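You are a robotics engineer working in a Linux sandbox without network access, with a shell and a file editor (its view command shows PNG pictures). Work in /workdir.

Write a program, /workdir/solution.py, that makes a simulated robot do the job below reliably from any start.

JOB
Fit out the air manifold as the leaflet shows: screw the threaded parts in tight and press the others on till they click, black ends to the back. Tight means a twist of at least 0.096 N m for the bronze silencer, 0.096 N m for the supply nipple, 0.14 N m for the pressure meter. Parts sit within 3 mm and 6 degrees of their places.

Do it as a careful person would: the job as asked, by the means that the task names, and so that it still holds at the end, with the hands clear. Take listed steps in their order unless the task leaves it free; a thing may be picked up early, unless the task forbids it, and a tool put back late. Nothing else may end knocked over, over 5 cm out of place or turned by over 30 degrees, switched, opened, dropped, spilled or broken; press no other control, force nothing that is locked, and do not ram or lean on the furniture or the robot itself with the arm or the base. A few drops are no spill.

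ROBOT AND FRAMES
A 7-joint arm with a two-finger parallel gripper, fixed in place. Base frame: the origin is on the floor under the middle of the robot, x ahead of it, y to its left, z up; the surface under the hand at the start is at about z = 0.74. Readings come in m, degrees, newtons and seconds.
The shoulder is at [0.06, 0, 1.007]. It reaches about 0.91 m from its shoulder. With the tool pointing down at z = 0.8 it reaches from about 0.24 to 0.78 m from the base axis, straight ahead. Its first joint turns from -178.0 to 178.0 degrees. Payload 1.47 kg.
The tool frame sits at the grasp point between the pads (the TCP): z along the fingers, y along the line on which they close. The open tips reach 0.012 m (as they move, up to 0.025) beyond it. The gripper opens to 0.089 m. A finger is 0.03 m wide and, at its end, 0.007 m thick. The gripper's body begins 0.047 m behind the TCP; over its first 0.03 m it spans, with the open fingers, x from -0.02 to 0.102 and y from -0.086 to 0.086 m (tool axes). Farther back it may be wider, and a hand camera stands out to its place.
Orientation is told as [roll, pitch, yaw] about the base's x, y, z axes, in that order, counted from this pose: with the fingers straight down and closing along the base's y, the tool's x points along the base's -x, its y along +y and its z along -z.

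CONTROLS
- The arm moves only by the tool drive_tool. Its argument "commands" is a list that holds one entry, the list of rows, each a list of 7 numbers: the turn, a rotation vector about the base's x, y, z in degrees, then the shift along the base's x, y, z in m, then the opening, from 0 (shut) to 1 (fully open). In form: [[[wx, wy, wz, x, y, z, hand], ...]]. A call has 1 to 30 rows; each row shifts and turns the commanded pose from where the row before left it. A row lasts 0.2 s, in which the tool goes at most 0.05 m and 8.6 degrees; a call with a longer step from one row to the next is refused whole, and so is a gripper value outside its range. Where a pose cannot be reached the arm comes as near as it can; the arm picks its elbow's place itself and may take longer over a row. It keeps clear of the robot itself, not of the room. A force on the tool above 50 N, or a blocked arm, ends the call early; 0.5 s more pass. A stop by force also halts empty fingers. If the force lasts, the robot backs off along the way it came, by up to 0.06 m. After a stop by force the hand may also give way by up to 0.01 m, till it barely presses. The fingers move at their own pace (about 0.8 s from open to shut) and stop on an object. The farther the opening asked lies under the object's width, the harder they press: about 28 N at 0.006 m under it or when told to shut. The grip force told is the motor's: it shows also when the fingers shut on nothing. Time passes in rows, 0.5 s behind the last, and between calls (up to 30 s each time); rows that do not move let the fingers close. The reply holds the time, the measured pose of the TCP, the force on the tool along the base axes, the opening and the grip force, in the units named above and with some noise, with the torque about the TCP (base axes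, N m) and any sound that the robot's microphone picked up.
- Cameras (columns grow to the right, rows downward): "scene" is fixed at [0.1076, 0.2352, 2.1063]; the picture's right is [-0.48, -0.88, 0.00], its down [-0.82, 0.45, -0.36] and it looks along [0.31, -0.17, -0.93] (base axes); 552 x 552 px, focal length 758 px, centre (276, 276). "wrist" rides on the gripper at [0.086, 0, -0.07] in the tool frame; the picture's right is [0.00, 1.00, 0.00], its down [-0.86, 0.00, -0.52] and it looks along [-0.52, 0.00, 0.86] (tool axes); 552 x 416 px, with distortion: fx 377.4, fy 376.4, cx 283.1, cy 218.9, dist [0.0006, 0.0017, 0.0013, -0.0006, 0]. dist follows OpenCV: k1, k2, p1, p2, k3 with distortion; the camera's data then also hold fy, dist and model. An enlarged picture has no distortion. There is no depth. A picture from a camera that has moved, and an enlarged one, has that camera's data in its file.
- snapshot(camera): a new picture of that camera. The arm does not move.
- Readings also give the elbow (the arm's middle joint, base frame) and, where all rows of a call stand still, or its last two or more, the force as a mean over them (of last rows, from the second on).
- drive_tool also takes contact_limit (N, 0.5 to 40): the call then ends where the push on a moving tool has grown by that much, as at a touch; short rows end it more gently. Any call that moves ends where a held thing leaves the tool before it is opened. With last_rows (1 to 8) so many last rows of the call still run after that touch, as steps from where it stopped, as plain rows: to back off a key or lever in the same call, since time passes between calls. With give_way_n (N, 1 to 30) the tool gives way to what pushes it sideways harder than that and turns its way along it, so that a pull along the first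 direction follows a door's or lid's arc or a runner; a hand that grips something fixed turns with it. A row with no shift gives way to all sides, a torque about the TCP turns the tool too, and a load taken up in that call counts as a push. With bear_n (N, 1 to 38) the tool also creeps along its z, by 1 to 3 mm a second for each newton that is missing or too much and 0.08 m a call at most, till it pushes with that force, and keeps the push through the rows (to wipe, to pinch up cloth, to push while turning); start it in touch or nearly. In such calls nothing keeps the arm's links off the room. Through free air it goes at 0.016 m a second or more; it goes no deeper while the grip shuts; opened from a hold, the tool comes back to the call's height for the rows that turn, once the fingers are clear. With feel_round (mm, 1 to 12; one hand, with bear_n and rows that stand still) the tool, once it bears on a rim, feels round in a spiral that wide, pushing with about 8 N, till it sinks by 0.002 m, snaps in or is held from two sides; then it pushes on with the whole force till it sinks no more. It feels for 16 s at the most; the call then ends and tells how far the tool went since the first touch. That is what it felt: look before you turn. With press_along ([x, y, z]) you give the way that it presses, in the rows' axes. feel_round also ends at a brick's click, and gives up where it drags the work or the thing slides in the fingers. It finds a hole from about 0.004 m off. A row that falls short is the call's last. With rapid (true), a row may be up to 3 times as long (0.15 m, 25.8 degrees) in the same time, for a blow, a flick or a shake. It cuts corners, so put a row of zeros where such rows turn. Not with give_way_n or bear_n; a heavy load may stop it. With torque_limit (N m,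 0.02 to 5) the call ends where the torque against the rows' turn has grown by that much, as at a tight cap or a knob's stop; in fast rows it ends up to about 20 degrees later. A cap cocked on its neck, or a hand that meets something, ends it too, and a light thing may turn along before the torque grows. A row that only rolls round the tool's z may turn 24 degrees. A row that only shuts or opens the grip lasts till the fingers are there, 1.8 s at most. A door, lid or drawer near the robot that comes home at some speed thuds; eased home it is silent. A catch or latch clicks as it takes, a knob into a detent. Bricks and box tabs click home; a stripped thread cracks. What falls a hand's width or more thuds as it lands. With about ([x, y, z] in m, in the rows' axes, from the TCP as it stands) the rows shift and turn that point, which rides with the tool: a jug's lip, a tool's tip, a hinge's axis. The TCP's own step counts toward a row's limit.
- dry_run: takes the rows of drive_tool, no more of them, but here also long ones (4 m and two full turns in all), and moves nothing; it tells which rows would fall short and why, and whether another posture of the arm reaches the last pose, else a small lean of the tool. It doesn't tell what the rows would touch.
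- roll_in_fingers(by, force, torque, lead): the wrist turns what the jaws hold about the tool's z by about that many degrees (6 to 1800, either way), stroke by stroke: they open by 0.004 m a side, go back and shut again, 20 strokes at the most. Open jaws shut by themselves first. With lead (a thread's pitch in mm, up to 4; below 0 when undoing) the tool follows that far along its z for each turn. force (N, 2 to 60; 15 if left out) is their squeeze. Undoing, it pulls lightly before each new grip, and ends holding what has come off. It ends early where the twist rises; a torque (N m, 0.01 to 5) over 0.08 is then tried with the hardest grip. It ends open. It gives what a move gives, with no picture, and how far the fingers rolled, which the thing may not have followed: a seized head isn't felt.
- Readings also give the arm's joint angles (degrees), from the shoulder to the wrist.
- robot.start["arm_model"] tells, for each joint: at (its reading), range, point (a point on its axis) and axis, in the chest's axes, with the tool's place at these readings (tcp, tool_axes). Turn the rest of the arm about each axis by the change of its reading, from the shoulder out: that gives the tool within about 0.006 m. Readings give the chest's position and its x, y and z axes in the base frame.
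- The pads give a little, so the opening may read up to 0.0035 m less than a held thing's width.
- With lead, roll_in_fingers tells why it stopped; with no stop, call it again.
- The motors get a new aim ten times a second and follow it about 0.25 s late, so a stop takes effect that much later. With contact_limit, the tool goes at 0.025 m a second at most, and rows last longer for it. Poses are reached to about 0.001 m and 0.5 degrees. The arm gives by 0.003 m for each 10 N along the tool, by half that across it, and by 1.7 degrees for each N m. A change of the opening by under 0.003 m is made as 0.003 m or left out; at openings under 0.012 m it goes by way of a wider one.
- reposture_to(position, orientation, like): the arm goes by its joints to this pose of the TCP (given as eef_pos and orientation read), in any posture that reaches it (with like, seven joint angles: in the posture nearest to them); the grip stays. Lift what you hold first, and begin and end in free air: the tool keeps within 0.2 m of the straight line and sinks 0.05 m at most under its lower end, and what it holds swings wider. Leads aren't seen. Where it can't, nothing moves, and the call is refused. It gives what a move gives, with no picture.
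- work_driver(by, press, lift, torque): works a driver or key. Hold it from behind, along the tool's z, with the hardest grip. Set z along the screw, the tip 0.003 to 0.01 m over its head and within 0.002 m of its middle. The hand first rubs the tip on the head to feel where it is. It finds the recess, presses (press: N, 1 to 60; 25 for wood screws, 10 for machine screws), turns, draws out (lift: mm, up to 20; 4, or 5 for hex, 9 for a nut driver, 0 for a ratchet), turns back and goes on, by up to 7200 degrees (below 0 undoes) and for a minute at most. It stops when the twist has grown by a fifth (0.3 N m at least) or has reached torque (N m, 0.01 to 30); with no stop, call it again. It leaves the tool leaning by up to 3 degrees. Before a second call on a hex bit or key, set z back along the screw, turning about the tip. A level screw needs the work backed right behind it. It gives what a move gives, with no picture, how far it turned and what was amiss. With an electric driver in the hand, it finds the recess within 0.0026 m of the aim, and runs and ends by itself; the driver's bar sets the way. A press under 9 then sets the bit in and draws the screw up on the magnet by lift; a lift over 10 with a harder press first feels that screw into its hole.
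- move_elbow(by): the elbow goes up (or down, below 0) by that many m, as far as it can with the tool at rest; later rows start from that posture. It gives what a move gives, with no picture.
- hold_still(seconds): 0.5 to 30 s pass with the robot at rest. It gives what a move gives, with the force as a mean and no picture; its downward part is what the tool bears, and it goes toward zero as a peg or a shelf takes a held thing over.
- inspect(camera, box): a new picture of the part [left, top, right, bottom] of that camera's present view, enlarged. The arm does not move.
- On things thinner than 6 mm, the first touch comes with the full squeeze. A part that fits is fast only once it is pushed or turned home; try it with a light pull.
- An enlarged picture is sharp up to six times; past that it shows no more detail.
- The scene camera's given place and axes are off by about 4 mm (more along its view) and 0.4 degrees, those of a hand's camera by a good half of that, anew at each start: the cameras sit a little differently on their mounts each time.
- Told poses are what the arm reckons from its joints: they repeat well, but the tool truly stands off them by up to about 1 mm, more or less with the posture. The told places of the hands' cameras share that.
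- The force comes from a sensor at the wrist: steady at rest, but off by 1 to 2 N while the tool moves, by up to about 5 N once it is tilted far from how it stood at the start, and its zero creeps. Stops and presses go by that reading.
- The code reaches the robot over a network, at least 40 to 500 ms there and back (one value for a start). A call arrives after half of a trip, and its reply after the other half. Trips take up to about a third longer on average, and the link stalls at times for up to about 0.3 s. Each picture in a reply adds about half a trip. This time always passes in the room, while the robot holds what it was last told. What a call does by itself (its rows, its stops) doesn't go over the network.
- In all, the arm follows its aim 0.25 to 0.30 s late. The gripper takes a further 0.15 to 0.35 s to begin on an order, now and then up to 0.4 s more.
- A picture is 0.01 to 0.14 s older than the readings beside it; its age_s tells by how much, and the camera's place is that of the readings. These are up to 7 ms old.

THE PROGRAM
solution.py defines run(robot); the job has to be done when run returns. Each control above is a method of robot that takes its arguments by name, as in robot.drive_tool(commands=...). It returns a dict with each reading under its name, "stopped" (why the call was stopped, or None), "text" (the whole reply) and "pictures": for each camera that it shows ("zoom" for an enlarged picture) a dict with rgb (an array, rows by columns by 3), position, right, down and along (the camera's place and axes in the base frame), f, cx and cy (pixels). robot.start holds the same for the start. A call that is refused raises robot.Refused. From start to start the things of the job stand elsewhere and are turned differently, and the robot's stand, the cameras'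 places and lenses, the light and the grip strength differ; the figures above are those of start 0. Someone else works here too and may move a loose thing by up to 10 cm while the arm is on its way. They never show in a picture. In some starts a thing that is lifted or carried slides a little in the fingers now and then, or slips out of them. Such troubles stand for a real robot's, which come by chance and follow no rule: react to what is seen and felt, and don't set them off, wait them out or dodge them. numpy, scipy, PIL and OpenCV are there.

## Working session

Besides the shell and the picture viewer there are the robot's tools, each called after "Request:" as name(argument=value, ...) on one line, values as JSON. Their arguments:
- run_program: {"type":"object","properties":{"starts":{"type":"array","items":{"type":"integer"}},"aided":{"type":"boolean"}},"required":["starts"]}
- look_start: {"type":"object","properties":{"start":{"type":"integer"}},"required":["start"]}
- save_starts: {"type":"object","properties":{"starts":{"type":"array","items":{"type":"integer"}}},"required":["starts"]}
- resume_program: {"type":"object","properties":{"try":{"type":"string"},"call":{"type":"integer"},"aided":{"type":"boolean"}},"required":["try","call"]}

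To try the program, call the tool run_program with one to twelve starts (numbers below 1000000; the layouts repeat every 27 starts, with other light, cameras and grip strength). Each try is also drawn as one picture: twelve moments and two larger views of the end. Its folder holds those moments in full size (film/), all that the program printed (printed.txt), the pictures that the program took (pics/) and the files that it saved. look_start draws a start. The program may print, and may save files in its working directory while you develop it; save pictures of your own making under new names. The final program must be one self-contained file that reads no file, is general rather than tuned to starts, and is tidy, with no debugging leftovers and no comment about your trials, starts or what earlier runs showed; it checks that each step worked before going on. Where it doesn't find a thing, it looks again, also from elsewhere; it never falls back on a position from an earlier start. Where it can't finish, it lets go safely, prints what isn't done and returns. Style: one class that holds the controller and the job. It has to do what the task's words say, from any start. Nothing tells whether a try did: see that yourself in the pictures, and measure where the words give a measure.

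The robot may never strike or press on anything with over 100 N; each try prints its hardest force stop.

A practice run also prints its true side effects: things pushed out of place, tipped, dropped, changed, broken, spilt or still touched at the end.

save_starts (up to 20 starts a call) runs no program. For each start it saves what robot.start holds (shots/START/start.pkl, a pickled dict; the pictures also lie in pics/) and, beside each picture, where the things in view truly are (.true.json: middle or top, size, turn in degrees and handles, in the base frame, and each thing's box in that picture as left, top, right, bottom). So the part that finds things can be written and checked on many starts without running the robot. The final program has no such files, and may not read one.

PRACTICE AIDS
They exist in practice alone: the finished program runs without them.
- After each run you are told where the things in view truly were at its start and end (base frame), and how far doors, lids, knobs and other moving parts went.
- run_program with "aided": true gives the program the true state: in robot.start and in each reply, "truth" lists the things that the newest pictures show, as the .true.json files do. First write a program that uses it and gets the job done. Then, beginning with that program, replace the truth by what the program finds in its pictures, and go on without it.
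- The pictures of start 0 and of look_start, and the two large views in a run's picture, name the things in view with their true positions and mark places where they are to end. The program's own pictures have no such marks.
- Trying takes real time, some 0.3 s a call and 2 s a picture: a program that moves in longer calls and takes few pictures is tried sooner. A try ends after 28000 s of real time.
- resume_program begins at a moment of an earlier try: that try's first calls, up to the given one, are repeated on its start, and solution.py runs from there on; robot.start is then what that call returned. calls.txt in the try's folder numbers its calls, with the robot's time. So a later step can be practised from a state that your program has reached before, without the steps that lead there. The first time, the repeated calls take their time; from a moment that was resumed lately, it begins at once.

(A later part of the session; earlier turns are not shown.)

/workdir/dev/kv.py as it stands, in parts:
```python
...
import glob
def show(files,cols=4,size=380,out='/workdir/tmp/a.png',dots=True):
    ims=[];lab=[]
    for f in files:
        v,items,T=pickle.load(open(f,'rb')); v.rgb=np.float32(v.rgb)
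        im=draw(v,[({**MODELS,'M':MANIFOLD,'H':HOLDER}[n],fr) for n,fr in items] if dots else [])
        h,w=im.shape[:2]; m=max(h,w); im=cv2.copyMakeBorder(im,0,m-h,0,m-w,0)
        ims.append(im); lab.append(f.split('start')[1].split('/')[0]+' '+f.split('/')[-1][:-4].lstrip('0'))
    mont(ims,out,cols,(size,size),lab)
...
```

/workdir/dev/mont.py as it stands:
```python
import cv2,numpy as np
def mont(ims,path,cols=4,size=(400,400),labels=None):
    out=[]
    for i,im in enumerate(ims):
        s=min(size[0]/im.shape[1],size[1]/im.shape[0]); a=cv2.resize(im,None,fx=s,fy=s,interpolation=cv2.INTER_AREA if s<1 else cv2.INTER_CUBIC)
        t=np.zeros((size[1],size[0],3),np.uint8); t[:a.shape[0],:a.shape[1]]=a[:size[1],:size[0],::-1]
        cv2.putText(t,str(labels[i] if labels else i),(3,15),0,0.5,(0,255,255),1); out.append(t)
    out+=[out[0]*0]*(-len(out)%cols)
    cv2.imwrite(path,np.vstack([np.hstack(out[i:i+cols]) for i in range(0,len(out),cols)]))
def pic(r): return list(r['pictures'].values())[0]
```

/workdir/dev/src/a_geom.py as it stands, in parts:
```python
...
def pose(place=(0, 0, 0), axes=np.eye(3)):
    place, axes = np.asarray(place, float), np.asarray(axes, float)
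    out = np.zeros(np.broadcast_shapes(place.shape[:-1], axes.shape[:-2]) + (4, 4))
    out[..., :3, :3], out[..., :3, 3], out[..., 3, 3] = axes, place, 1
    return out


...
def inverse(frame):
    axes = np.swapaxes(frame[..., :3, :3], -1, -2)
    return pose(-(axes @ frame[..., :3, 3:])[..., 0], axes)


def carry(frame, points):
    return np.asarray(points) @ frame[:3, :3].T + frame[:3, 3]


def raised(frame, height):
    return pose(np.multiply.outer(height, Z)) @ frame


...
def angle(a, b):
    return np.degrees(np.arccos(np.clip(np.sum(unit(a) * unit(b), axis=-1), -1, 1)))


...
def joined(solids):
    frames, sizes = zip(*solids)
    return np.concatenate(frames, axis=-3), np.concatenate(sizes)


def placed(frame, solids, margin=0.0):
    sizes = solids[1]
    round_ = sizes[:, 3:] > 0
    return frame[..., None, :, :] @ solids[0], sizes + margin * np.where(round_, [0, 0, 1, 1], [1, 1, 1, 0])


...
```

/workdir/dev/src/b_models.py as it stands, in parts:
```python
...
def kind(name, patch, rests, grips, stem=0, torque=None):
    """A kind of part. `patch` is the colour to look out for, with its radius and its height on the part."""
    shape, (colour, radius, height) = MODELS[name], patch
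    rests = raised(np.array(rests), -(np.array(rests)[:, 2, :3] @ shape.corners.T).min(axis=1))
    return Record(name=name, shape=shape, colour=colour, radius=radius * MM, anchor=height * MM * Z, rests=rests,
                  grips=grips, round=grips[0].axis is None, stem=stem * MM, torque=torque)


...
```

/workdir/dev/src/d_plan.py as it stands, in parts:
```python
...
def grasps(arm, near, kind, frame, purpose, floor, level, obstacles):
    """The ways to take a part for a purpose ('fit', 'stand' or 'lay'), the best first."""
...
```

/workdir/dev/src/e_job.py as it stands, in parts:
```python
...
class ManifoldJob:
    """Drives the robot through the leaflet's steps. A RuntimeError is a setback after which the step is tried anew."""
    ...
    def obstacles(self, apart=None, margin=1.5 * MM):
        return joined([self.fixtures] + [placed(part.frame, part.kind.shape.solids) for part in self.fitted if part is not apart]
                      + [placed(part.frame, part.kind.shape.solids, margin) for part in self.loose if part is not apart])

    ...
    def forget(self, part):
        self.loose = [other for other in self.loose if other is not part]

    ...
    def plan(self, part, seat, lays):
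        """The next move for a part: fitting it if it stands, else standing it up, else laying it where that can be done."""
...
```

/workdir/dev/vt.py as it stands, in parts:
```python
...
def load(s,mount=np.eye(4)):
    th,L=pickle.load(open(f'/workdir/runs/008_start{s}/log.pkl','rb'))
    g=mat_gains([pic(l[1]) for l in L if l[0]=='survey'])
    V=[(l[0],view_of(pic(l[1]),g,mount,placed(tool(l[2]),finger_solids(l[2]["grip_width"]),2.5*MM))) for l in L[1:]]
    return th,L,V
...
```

```bash
cd /workdir/runs; grep -h ">>" 009_*/out.txt 010_*/out.txt | sed -E "s/^ *[0-9.]+ +>> //; s/\] F .*//; s/[-0-9.]+/N/g" | sort | uniq -c | sort -rn | cut -c1-260; echo; grep -B4 -E "left the tool|slipped|thud" 009_*/out.txt 010_*/out.txt | cut -c1-190
```

```text
     17 ['stops so far: N, the hardest at N N'
     10 ['the tool went since the first touch: [N, N, N]', 'heard: snap', 'stopped in row N: it sank and bears again, or is held from two sides; the commanded pose is now the measured one'
      9 ['fingers rolled: N', 'strokes: N', 'stopped: the twist at the wrist rose to the torque asked for'
      8 ['heard: snap'
      7 ['the tool went since the first touch: [N, N, N]', 'stopped in row N: it sank and bears again, or is held from two sides; the commanded pose is now the measured one'
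      7 ['out of reach, approached as far as the arm can: row N (row N: the arm is stretched; short by N m and N degrees)'
      6 ['fingers rolled: N', 'strokes: N'
      2 ['stopped in row N: the held thing left the tool; the commanded pose is now the measured one'
      2 ['heard: thud', 'stopped: the held thing left the tool; the commanded pose is now the measured one'
      1 ['the tool went since the first touch: [N, N, N]'
      1 ['stops so far: N, the hardest at N N', 'stopped in row N: the force on the tool passed its limit at N N (the readings are from after the stop); the commanded pose is now the measured one'
      1 ['out of reach, approached as far as the arm can: row N (row N: the arm is stretched; short by N m and N degrees)', 'the tool went since the first touch: [N, N, N]'
      1 ['heard: thud'

009_start14/out.txt-   98.3 plan nipple stand w 22.0 theta 26.0 lean 64.0 costs 5.54 2.27 early 4.79
009_start14/out.txt-  111.1    hover share 0.67 shift [-0.42, -0.15, 0.01] [0.03, -0.01, 0.71]
009_start14/out.txt-  114.8    down [0.44, -0.19, -0.03] None [0.8, 1.4, -1.3]
009_start14/out.txt-  116.3    grip 22.0 [0.7, 1.4, -1.3]
009_start14/out.txt:  118.1    >> ['stopped in row 5: the held thing left the tool; the commanded pose is now the measured one'] F [0.6, 1.4, -1.8] w 0.0 z 0.81
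009_start14/out.txt:nipple: the nipple slipped out of the fingers
--
009_start14/out.txt-  373.6 plan silencer lay w 22.0 theta 109.0 lean 12.0 costs 0.09 20.4 early 0.0
009_start14/out.txt-  377.4    hover share 0.99 shift [-0.06, -0.14, -0.15] [0.01, -0.0, -0.35]
009_start14/out.txt-  381.1    down [-0.09, 0.14, -0.85] None [0.9, 0.2, -0.7]
009_start14/out.txt-  382.4    grip 22.0 [0.8, 0.1, -0.7]
009_start14/out.txt:  383.9    >> ['stopped in row 5: the held thing left the tool; the commanded pose is now the measured one'] F [0.7, 0.2, -1.0] w 0.0 z 0.81
009_start14/out.txt:silencer: the silencer slipped out of the fingers
--
010_start24/out.txt-  530.4 study green shares 0.21 0.18 tilt 89.53 at [676.47, 290.34, 753.44] low -0.11
010_start24/out.txt-  552.1 study green shares 0.08 0.08 tilt 89.58 at [605.42, -114.06, 772.14] low -0.24
010_start24/out.txt-  568.7 study green shares 0.0 0.0 tilt 90.0 at [417.83, -226.61, 772.14] low -0.0
010_start24/out.txt-  586.5 study green shares 0.0 0.0 tilt 155.0 at [373.68, -563.98, 759.3] low -0.0
010_start24/out.txt:  589.1    >> ['heard: thud', 'stopped: the held thing left the tool; the commanded pose is now the measured one'] F [0.3, 0.3, 0.6] w 0.05 z 0.97
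--
010_start26/out.txt-  168.8 plan silencer fit w 22.0 theta 0.0 lean 0.06 costs 1.76 0.2 early 0.0
010_start26/out.txt-  176.1    hover share 0.99 shift [0.11, 0.66, -0.22] [0.13, 0.26, -0.93]
010_start26/out.txt-  179.9    down [0.21, 0.36, -0.34] None [0.1, -0.2, 0.1]
010_start26/out.txt-  181.3    grip 21.1 [-0.6, -2.2, 0.5]
010_start26/out.txt:  184.7    >> ['heard: thud', 'stopped: the held thing left the tool; the commanded pose is now the measured one'] F [0.1, -0.4, 0.0] w 0.01 z 0.87
010_start26/out.txt:silencer: the silencer slipped out of the fingers
--
010_start8/out.txt-  120.0    hover share 0.98 shift [0.09, 0.6, -0.01] [-0.0, -0.01, 0.19]
010_start8/out.txt-  124.1    down [-0.16, 0.31, 0.14] None [-0.4, 0.3, 0.7]
010_start8/out.txt-  125.7    grip 15.5 [-0.2, 0.4, 0.8]
010_start8/out.txt-silencer: it found no way there; nothing moved
010_start8/out.txt:  131.4    >> ['heard: thud'] F [-0.2, 0.3, 0.6] w 0.05 z 0.97
```

```bash
cd /workdir/runs; grep -E "held shares" 009_*/out.txt 010_*/out.txt | python3 -c "
import sys,re,numpy as np
n=0
for l in sys.stdin:
    v=[float(x) for x in re.findall(r'-?\d+\.\d+',l.split(':',1)[1])]
    n+=1
    if np.hypot(v[3],v[5])>1.6 or np.abs(v[6:9]).max()>3 or max(v[1:3])<.55: print(l.split('/')[0],v)
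print(n)"
```

```text
009_start11 [75.3, 0.75, 0.76, -1.63, 0.71, -0.35, 2.22, 0.41, 0.06, -0.13, -0.01, 0.06]
009_start11 [262.6, 0.75, 0.93, -0.62, -0.52, 3.86, 0.07, 0.56, -0.09, -2.4, -0.08, 3.38]
009_start11 [317.4, 0.51, 0.61, -0.92, -0.28, 1.94, 0.03, 9.24, -2.52, -1.31, -0.16, 1.81]
009_start11 [416.4, 0.74, 0.77, -1.75, 1.04, -0.4, 1.14, -1.26, -1.27, -0.32, -0.03, 0.29]
009_start11 [442.8, 0.4, 0.4, -0.74, 0.97, -0.12, 1.01, -0.48, 0.05, -0.61, -0.09, 0.59]
009_start14 [91.4, 0.74, 0.83, -2.16, 0.84, 0.02, -0.39, -3.9, 0.38, -1.24, -0.01, 1.01]
009_start14 [307.9, 0.95, 0.94, -2.28, -0.14, -0.72, 0.22, -1.47, 0.09, -0.15, -0.01, 0.07]
009_start23 [147.7, 0.77, 0.77, -2.28, 2.53, -0.66, 0.6, -1.01, 0.0, 0.54, 0.03, -0.57]
009_start23 [174.3, 0.13, 0.15, 1.21, 0.76, 0.19, -1.16, 1.4, 0.09, 0.45, 0.06, 0.5]
009_start23 [259.9, 0.71, 0.82, -0.43, 1.0, 2.33, -0.4, 0.29, -0.57, -1.58, -0.58, 1.23]
009_start23 [292.5, 0.8, 0.79, -2.99, -0.28, -0.41, -0.37, -0.83, 0.13, -0.43, 0.18, 0.38]
009_start3 [116.2, 0.74, 0.91, -3.95, 1.16, 1.12, -0.14, -0.91, 0.12, -2.13, 0.51, 1.53]
009_start3 [164.4, 0.79, 0.82, 2.0, 0.97, 0.95, -0.64, 0.79, -0.94, -1.1, -0.39, 0.81]
009_start3 [193.2, 0.23, 0.77, -3.69, 1.12, 10.78, -0.54, -1.42, -0.21, -2.3, 1.06, 10.91]
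010_start17 [118.0, 0.63, 0.89, -1.66, -0.11, 2.56, -1.05, 1.12, 2.26, -1.5, -0.01, 2.6]
010_start17 [295.7, 0.9, 0.88, -2.57, -1.04, -0.64, 0.34, -1.9, 0.24, 0.33, 0.04, -0.49]
010_start24 [657.5, 0.71, 0.69, -0.7, -0.04, -1.81, 1.37, 4.92, 1.25, 0.31, 0.12, -0.02]
010_start26 [251.1, 0.83, 0.85, 1.96, -0.35, 0.66, -0.8, -0.83, 0.27, -0.5, -0.03, 0.76]
010_start26 [444.3, 0.81, 0.93, -3.91, 0.33, 2.81, -1.6, 2.04, -1.4, -2.66, -0.28, 2.58]
010_start26 [478.8, 0.82, 0.81, -1.67, -0.77, -0.28, -0.21, -0.96, 0.74, -0.2, 0.01, 0.17]
010_start26 [504.0, 0.47, 0.47, -0.05, -1.07, 0.03, -1.24, 0.09, 0.04, -1.18, 0.12, 1.39]
010_start8 [164.3, 0.98, 0.99, 1.7, 0.73, 0.18, -0.35, -0.85, -0.9, -0.38, 0.02, 0.53]
010_start8 [216.1, 0.95, 0.94, -2.43, 0.04, -0.6, -0.88, 0.83, 3.12, 0.0, 0.02, 0.02]
010_start8 [245.9, 0.81, 0.84, 0.68, -0.72, 0.16, -0.38, 0.71, 5.79, 0.07, -0.06, -0.03]
010_start8 [415.4, 0.87, 0.88, -2.97, -0.29, -0.56, 0.08, 0.14, 1.35, -0.87, -0.07, 0.78]
010_start8 [512.2, 0.39, 0.37, -0.05, -0.86, -0.01, -1.9, 0.71, 0.36, -1.04, 0.03, 1.21]
010_start9 [331.1, 0.82, 0.82, 2.0, -0.69, 0.51, 0.18, 0.18, -0.07, 0.06, 0.01, -0.04]
75
```

```bash
cd /workdir/dev; cat vt.py | head -30; cat > mkw.py <<'E'
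from vt import *
import glob
W=pickle.load(open('worlds.pkl','rb'))
out={}
for s,(m,h,l,B,parts) in W.items():
    out[s]=(m,h,joined([placed(m,MANIFOLD_SOLIDS),placed(h,HOLDER_SOLIDS),placed(l@inverse(LEAFLET_LEAN),LEAFLET_SOLIDS,6*MM)]),B,.74,[(n,raised(f,.74-carry(f,KINDS[n].shape.corners)[:,2].min())) for n,f in parts])
for f in sorted(glob.glob('/workdir/runs/*/world.pkl')):
    out[int(f.split('start')[1].split('/')[0])%27]=pickle.load(open(f,'rb'))
pickle.dump(out,open('w2.pkl','wb')); print(sorted(out))
E
python mkw.py
cat > p2.py <<'E'
from vt import *
from e_job import *
W=pickle.load(open('/workdir/dev/w2.pkl','rb'))
def make(s):
    st=pickle.load(open(f'/workdir/shots/{s}/start.pkl','rb'))
    j=ManifoldJob(Record(start=st)); j.trace=lambda *a:None
    j.manifold,j.holder,j.fixtures,j.bench,j.level,parts=W[s]
    j.loose=[Record(kind=KINDS[n],frame=f,floor=j.level,known=True) for n,f in parts]
    return j
def do(j,part,seat):
    txt=part.kind.name[:4]+':'; lays=0; ok=False
    for _ in range(6):
        try: m=j.plan(part,seat,lays)
        except RuntimeError: txt+='FAIL'; break
        txt+=f'{m.purpose[0].upper()}{m.grasp.width/MM:.0f}/{angle(m.grasp.hand[:3,2],-Z):.0f}({m.grasp.cost:.0f},{m.placing.cost:.0f})'
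        part.frame,part.floor,j.posture=m.placing.frame,m.site[2,3],m.placing.posture; lays+=m.purpose=='lay'
        if m.purpose=='fit': ok=True; break
    else: txt+='LOOP'
    return txt,ok
if __name__=='__main__':
  for s in (sorted(W) if len(sys.argv)<2 else eval(sys.argv[1])):
    j=make(s); t0=time.time(); line=[]
    for name,x,y in STEPS:
        c=[p for p in j.loose if p.kind.name==name]
        if not c: line.append(name+':none'); continue
        seat=j.manifold@pose([x*MM,y*MM,0]); line.append(do(j,c[0],seat)[0])
        j.forget(c[0]); j.fitted.append(Record(kind=c[0].kind,frame=seat))
    print(s,f'{time.time()-t0:.0f}s',' '.join(line),flush=True)
E
export OMP_NUM_THREADS=1 OPENBLAS_NUM_THREADS=1; (python p2.py "sorted(W)[::2]" > ../tmp/p2a.txt &  python p2.py "sorted(W)[1::2]" > ../tmp/p2b.txt; wait); cat ../tmp/p2a.txt ../tmp/p2b.txt
```

```text
import sys; sys.path.insert(0,'/workdir/dev/src')
from d_plan import *
import pickle,time
from mont import mont,pic
S=(1,3,5,8,9,10,11,14,17,23,24,26)
NAMES={'pressure meter':'meter','bronze silencer':'silencer','supply nipple':'nipple','regulator cap':'cap','red solenoid valve':'red','green solenoid valve':'green','blue solenoid valve':'blue','blanking plate':'blank','hose fitting':'fitting','port stopper':'stopper'}
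def tool(r): return pose(r['eef_pos'],Rotation.from_euler('xyz',r['orientation'],degrees=True).as_matrix()@FINGERS_DOWN)
def load(s,mount=np.eye(4)):
    th,L=pickle.load(open(f'/workdir/runs/008_start{s}/log.pkl','rb'))
    g=mat_gains([pic(l[1]) for l in L if l[0]=='survey'])
    V=[(l[0],view_of(pic(l[1]),g,mount,placed(tool(l[2]),finger_solids(l[2]["grip_width"]),2.5*MM))) for l in L[1:]]
    return th,L,V
def draw(view,items,zoom=1,reach=1,crop=None,others=None):
    im=(view.rgb*1.3).clip(0,255).astype(np.uint8)
    im=cv2.resize(im,None,fx=zoom,fy=zoom,interpolation=cv2.INTER_CUBIC)
    for shape,frame in items:
        e=find_edges(shape,frame,view,reach*MM,others)
        if not e: continue
        for u,m,o,p in zip((project(view,e.points)+.5)*zoom-.5,e.merit,e.offsets,e.pitch):
            cv2.circle(im,(int(u[0]*16),int(u[1]*16)),20,(0,255,255) if m>0.3 and abs(o)<2*max(p,.25*MM) else (255,0,255),-1,cv2.LINE_AA,4)
    if crop is not None:
        shape,frame=items[0]; u=(project(view,carry(frame,shape.corners))+.5)*zoom
        c=(u.min(0)+u.max(0))/2; h=np.ptp(u,axis=0).max()*crop/2
        im=cv2.getRectSubPix(im,(int(2*h),int(2*h)),tuple(map(float,c)))
    return im
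[0, 1, 2, 3, 4, 5, 6, 7, 8, 9, 10, 11, 12, 13, 14, 17, 23, 24, 26]
0 15s mete:F40/0(0,0) sile:L22/122(1,4)S16/38(4,2)F22/0(2,0) sile:L22/97(0,4)S16/38(4,2)F22/0(2,0) nipp:L22/91(0,5)S22/26(5,2)F22/0(2,0) cap:F30/1(0,0) red:S62/65(2,1)F62/0(0,0) gree:L62/78(2,3)S62/65(2,1)F62/0(0,0) blue:L62/90(1,3)S62/65(3,1)F62/0(0,0) blan:F62/0(0,0) fitt:L16/90(0,5)S16/31(4,2)F16/0(1,0) fitt:L16/103(0,5)S16/31(5,2)F16/0(1,0) fitt:L16/90(1,5)S16/31(5,1)F16/0(1,0) stop:L16/91(0,5)S16/31(4,1)F16/0(1,0)
2 13s mete:F40/0(1,0) sile:S16/38(3,2)F22/0(2,0) sile:L45/90(4,3)S16/38(2,3)F22/0(2,0) nipp:L44/90(2,5)S22/65(4,2)F22/0(2,0) cap:F30/0(0,0) red:S62/65(2,1)F62/0(0,0) gree:S62/65(2,1)F62/0(0,0) blue:L62/115(3,4)S62/65(3,2)F62/0(0,0) blan:F62/0(0,0) fitt:FAIL fitt:FAIL fitt:L16/91(0,5)S16/31(5,2)F16/0(1,0) stop:L16/78(1,5)S16/31(4,2)F16/0(1,0)
4 14s mete:F40/0(1,0) sile:L22/97(0,4)S16/38(4,2)F22/0(2,0) sile:L22/97(0,4)S16/38(4,2)F22/0(2,0) nipp:L22/91(0,5)S22/26(5,2)F22/0(2,0) cap:F30/0(0,0) red:S62/65(2,2)F62/0(0,0) gree:L62/102(1,3)S62/65(2,1)F62/0(0,0) blue:S62/65(4,2)F62/0(0,0) blan:F62/0(0,0) fitt:L16/79(1,5)S16/31(4,2)F16/0(1,0) fitt:L31/90(5,5)S16/31(4,2)F16/0(1,0) fitt:S16/37(5,1)F16/0(1,0) stop:S16/30(4,1)F16/0(1,0)
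6 16s mete:S40/25(1,0)F40/0(0,0) sile:L22/108(1,4)S16/38(4,2)F22/0(2,0) sile:L22/96(0,5)S16/38(4,2)F22/0(2,0) nipp:S22/32(5,2)F22/0(2,0) cap:S30/12(1,1)F30/0(0,0) red:S62/65(3,1)F62/0(0,0) gree:L62/90(0,3)S62/65(2,1)F62/0(0,0) blue:S62/65(2,1)F62/0(0,0) blan:S24/12(2,1)F62/0(0,0) fitt:L16/90(0,6)S16/31(5,2)F16/0(1,0) fitt:L16/90(0,6)S16/31(5,2)F16/0(1,0) fitt:L16/90(0,5)S16/31(4,1)F16/0(1,0) stop:S16/65(4,1)F16/0(1,0)
8 12s mete:F40/1(0,0) sile:S16/36(3,2)F22/0(2,0) sile:L22/123(0,4)S16/38(4,2)F22/0(2,0) nipp:L22/115(0,6)S22/26(5,2)F22/0(2,0) cap:F30/1(0,0) red:L62/91(2,3)S62/65(3,1)F62/0(0,0) gree:S62/55(4,1)F62/0(0,0) blue:S62/65(3,1)F62/0(0,0) blan:F62/3(1,0) fitt:L16/90(0,5)S16/31(5,2)F16/0(1,0) fitt:L16/89(1,5)S16/31(4,2)F16/0(1,0) fitting:none stop:L16/103(0,5)S16/31(4,1)F16/0(1,0)
10 12s mete:S40/41(1,1)F40/0(0,0) sile:S16/37(4,2)F22/0(2,0) sile:FAIL nipp:L22/78(0,6)S22/26(5,2)F22/0(2,0) cap:F30/0(0,0) red:L62/102(2,4)S62/65(2,1)F62/0(0,0) gree:S62/55(3,1)F62/0(0,0) blue:S62/65(3,1)F62/0(0,0) blan:F62/1(0,0) fitt:L16/103(2,6)S16/31(5,1)F16/0(1,0) fitt:L16/90(0,5)S16/31(4,1)F16/0(1,0) fitt:L16/101(1,6)S16/31(5,2)F16/0(1,0) stop:S16/36(5,1)F16/0(1,0)
12 14s mete:F40/0(0,0) sile:L22/85(0,4)S16/38(4,2)F22/0(2,0) sile:L22/109(0,4)S16/38(4,2)F22/0(2,0) nipp:S22/31(5,2)F22/0(2,0) cap:F30/0(0,0) red:S62/65(4,1)F62/0(0,0) gree:S62/56(4,1)F62/0(0,0) blue:S62/56(4,1)F62/0(0,0) blan:F62/0(0,0) fitt:L16/102(1,5)S16/31(4,1)F16/0(1,0) fitt:L16/90(1,5)S16/31(5,1)F16/0(1,0) fitt:L16/90(0,5)S16/31(5,1)F16/0(1,0) stop:L16/89(2,5)S16/31(5,1)F16/0(1,0)
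14 16s mete:S40/24(1,0)F40/0(0,0) sile:L22/111(0,5)S16/38(4,2)F22/0(2,0) sile:L22/97(0,4)S16/38(3,2)F22/0(2,0) nipp:L22/90(0,5)S22/26(4,2)F22/0(2,0) cap:F30/1(0,0) red:L62/90(0,3)S62/65(2,1)F62/0(0,0) gree:S62/64(2,1)F62/0(0,0) blue:S62/55(3,1)F62/0(0,0) blan:F62/0(0,0) fitt:S16/31(5,1)F16/0(1,0) fitt:L16/91(1,6)S16/31(5,2)F16/0(1,0) fitt:L16/102(1,6)S16/31(5,1)F16/0(1,0) stop:L16/90(0,6)S16/31(4,1)F16/0(1,0)
23 16s mete:S40/25(0,0)F40/0(0,0) sile:L22/85(0,4)S16/38(4,2)F22/0(2,0) sile:L22/85(0,4)S16/38(4,2)F22/0(2,0) nipp:L22/153(0,6)S22/26(4,2)F22/0(2,0) cap:F30/1(0,0) red:L62/90(0,3)S62/65(4,1)F62/0(0,0) gree:FAIL blue:S62/65(2,1)F62/0(0,0) blan:S24/0(1,0)F62/0(0,0) fitt:L16/90(0,5)S16/31(5,1)F16/0(1,0) fitt:L16/90(0,5)S16/31(5,1)F16/0(1,0) fitt:L16/90(1,5)S16/31(4,1)F16/0(1,0) stop:L16/90(3,5)S16/31(4,1)F16/0(1,0)
26 16s mete:L40/102(1,1)S40/31(1,1)F40/0(0,0) sile:L22/132(1,4)S16/38(3,2)F22/0(2,0) sile:S16/44(4,2)F22/0(2,0) nipp:L22/90(1,5)S22/26(5,2)F22/0(2,0) cap:F30/1(0,0) red:L62/102(1,3)S62/65(2,1)F62/0(0,0) gree:S62/65(4,2)F62/0(0,0) blue:S62/65(2,1)F62/0(0,0) blan:F62/1(0,0) fitt:L16/102(1,5)S16/31(5,2)F16/0(1,0) fitt:L16/90(1,5)S16/31(5,2)F16/0(1,0) fitt:L16/89(0,5)S16/31(4,1)F16/0(1,0) stop:L28/90(2,5)S16/31(4,1)F16/0(1,0)
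1 15s mete:F40/1(0,0) sile:L16/99(0,5)S16/38(4,2)F22/0(2,0) sile:L22/110(0,5)S16/38(4,2)F22/0(2,0) nipp:L22/79(0,5)S22/26(5,2)F22/0(2,0) cap:F30/1(0,0) red:L62/90(0,3)S62/65(3,1)F62/0(0,0) gree:S62/63(2,1)F62/0(0,0) blue:L62/78(2,3)S62/65(3,1)F62/0(0,0) blan:F62/3(1,0) fitt:S16/36(5,1)F16/0(1,0) fitt:L16/125(3,6)S16/31(4,1)F16/0(1,0) fitt:L16/102(1,5)S16/31(5,2)F16/0(1,0) stop:L16/90(0,5)S16/31(4,1)F16/0(1,0)
3 15s mete:F40/1(0,0) sile:S16/39(4,2)F22/0(2,0) sile:L22/97(1,4)S16/38(4,2)F22/0(2,0) nipp:L22/89(0,5)S22/26(5,2)F22/0(2,0) cap:F30/0(0,0) red:L62/91(0,3)S62/65(2,1)F62/0(0,0) gree:S62/64(2,1)F62/0(0,0) blue:L62/90(0,3)S62/65(3,1)F62/0(0,0) blan:F62/0(0,0) fitt:S16/31(5,2)F16/0(1,0) fitt:L16/90(0,5)S16/31(5,2)F16/0(1,0) fitt:L16/155(3,7)S16/31(4,1)F16/0(1,0) stop:S16/31(4,1)F16/0(1,0)
5 13s mete:F40/0(0,0) sile:L16/98(0,4)S16/38(4,2)F22/0(2,0) sile:S16/38(3,2)F22/0(2,0) nipp:L22/55(2,6)S22/26(5,2)F22/0(2,0) cap:F30/0(1,0) red:S62/63(3,1)F62/0(0,0) gree:FAIL blue:S62/64(4,1)F62/0(0,0) blan:F62/0(0,0) fitt:L16/91(1,5)S16/31(4,1)F16/0(1,0) fitt:L16/90(1,5)S16/31(5,2)F16/0(1,0) fitt:L31/90(5,5)S16/31(5,2)F16/0(1,0) stop:L16/90(0,5)S16/31(4,1)F16/0(1,0)
7 14s mete:S40/12(0,0)F40/0(0,0) sile:S16/44(4,2)F22/0(2,0) sile:S16/33(3,2)F22/0(2,0) nipp:L22/90(1,5)S22/26(4,2)F22/0(2,0) cap:F30/0(0,0) red:S62/65(3,2)F62/0(0,0) gree:S62/65(3,2)F62/0(0,0) blue:L62/89(0,3)S62/65(3,1)F62/0(0,0) blan:F62/1(0,0) fitt:L31/90(2,5)S16/31(4,1)F16/0(1,0) fitt:L16/90(0,5)S16/31(5,1)F16/0(1,0) fitt:S16/37(5,1)F16/0(1,0) stop:S16/31(4,1)F16/0(1,0)
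9 14s mete:S40/33(0,0)F40/0(0,0) sile:L22/124(1,5)S16/38(4,2)F22/0(2,0) sile:L22/108(0,5)S16/38(4,2)F22/0(2,0) nipp:L44/90(2,6)S22/65(5,2)F22/0(2,0) cap:F30/0(0,0) red:S62/32(3,1)F62/0(0,0) gree:L62/89(1,4)S62/65(3,2)F62/0(0,0) blue:FAIL blan:F62/0(0,0) fitt:L31/90(4,5)S16/31(5,2)F16/0(1,0) fitt:L16/90(0,5)S16/31(4,2)F16/0(1,0) fitt:L16/77(0,5)S16/31(4,1)F16/0(1,0) stop:L16/90(0,5)S16/31(4,1)F16/0(1,0)
11 14s mete:F40/1(1,0) sile:L22/109(0,5)S16/38(4,2)F22/0(2,0) sile:L45/90(2,4)S16/38(4,2)F22/0(2,0) nipp:L22/102(0,5)S22/26(5,2)F22/0(2,0) cap:F30/1(0,0) red:S62/31(3,1)F62/0(1,0) gree:S62/65(3,2)F62/0(0,0) blue:S62/65(3,1)F62/0(0,0) blan:S24/58(4,1)F62/0(0,0) fitt:L16/91(0,6)S16/31(5,1)F16/0(1,0) fitt:S16/31(5,1)F16/0(1,0) fitt:L16/90(0,5)S16/31(4,1)F16/0(1,0) stop:S16/37(7,1)F16/0(1,0)
13 15s mete:S40/25(1,0)F40/0(0,0) sile:L16/97(0,5)S16/38(3,2)F22/0(2,0) sile:S16/44(3,2)F22/0(2,0) nipp:L22/79(1,5)S22/26(4,2)F22/0(2,0) cap:F30/0(0,0) red:L62/90(0,3)S62/65(2,1)F62/0(0,0) gree:S62/65(2,1)F62/0(0,0) blue:S62/65(2,1)F62/0(0,0) blan:S62/0(2,0)F62/0(0,1) fitt:S16/31(5,1)F16/0(1,0) fitt:L31/90(3,5)S16/31(4,1)F16/0(1,0) fitt:S16/25(3,1)F16/0(1,0) stop:L16/102(1,5)S16/31(4,1)F16/0(1,0)
17 14s mete:F40/2(0,0) sile:L22/109(1,4)S16/38(4,2)F22/0(2,0) sile:L22/95(1,4)S16/38(4,2)F22/0(2,0) nipp:S22/31(5,2)F22/0(2,0) cap:F30/0(0,0) red:S62/65(3,1)F62/0(0,0) gree:FAIL blue:S62/65(3,1)F62/0(0,0) blan:F62/1(0,0) fitt:S16/31(5,1)F16/0(1,0) fitt:L16/102(1,5)S16/31(4,1)F16/0(1,0) fitt:S16/31(4,1)F16/0(1,0) stop:L16/91(0,5)S16/31(5,1)F16/0(1,0)
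24 15s mete:F40/1(0,0) sile:L22/72(1,5)L22/97(0,4)S16/38(4,2)F22/0(2,0) sile:L22/133(1,5)S16/38(4,2)F22/0(2,0) nipp:L22/90(0,6)S22/26(5,2)F22/0(2,0) cap:F30/0(0,0) red:S62/65(3,2)F62/0(0,0) gree:L62/114(2,3)S62/65(3,1)F62/0(0,0) blue:L62/78(1,3)S62/65(3,1)F62/0(0,0) blan:F62/3(1,0) fitt:L16/115(4,5)S16/31(4,1)F16/0(1,0) fitt:S16/31(4,1)F16/0(1,0) fitt:S16/36(5,2)F16/0(1,0) stop:L16/91(1,5)S16/31(5,1)F16/0(1,0)
```

```bash
cd /workdir/dev; cat > top.py <<'E'
from p2 import *
def top(j,part,extra=(),half=.2,px=480,label=''):
    c=part.frame[:3,3]; im=np.full((px,px,3),255,np.uint8)
    uv=lambda p:np.int32(np.stack([px/2-(p[:,1]-c[1])*px/2/half,px/2-(p[:,0]-c[0])*px/2/half],1))
    def dr(sol,col,fill=True):
        for f,s in zip(*sol):
            if s[3]>0: pts=np.array([[s[3]*np.cos(a),s[3]*np.sin(a),z*s[2]] for a in np.arange(16)*np.pi/8 for z in(-1,1)])
            else: pts=CUBE*s[:3]
            h=cv2.convexHull(uv(carry(f,pts)))
            if fill: cv2.fillConvexPoly(im,h,col)
            cv2.polylines(im,[h],True,(0,0,0) if fill else col)
    dr(j.obstacles(part,0),(200,200,200)); dr(placed(part.frame,part.kind.shape.solids),(255,80,80))
    for e in extra: dr(e,(0,0,255),False)
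    cv2.putText(im,f'{label} {part.kind.name} r={np.hypot(*c[:2]):.2f} {np.round(c[:2],2)}',(5,15),0,.5,(0,0,0))
    return im
if __name__=='__main__':
  ims=[]
  for s,name in ((2,'fitting'),(10,'silencer'),(23,'green'),(5,'green'),(9,'blue'),(17,'green')):
    j=make(s)
    for n,x,y in STEPS:
        seat=j.manifold@pose([x*MM,y*MM,0]); p=[p for p in j.loose if p.kind.name==n][0]
        if n==name:
            try: j.plan(p,seat,0)
            except RuntimeError:
                ims.append(top(j,p,label=s)); print(s,n,np.round(p.frame[:3,:3],2).tolist(),[len(grasps(j.arm,j.posture,p.kind,p.frame,u,p.floor,j.level,j.obstacles(p))) for u in('fit','stand','lay')]); break
        j.forget(p); j.fitted.append(Record(kind=p.kind,frame=seat))
  mont(ims,'/workdir/tmp/a.png',3,(480,480))
E
python top.py
```

```text
2 fitting [[-0.49, -0.85, 0.16], [0.07, 0.15, 0.99], [-0.87, 0.5, -0.01]] [0, 0, 0]
10 silencer [[0.45, 0.67, -0.59], [-0.23, -0.55, -0.8], [-0.86, 0.5, -0.09]] [0, 0, 0]
23 green [[-0.94, 0.0, 0.34], [-0.34, 0.01, -0.94], [-0.0, -1.0, -0.0]] [0, 0, 0]
5 green [[0.74, -0.01, -0.67], [0.67, 0.0, 0.74], [-0.0, -1.0, 0.01]] [0, 0, 0]
9 blue [[0.94, -0.0, -0.33], [0.33, 0.0, 0.94], [-0.0, -1.0, 0.0]] [0, 0, 0]
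17 green [[-0.74, -0.0, 0.68], [-0.68, 0.02, -0.74], [-0.01, -1.0, -0.01]] [0, 0, 0]
```

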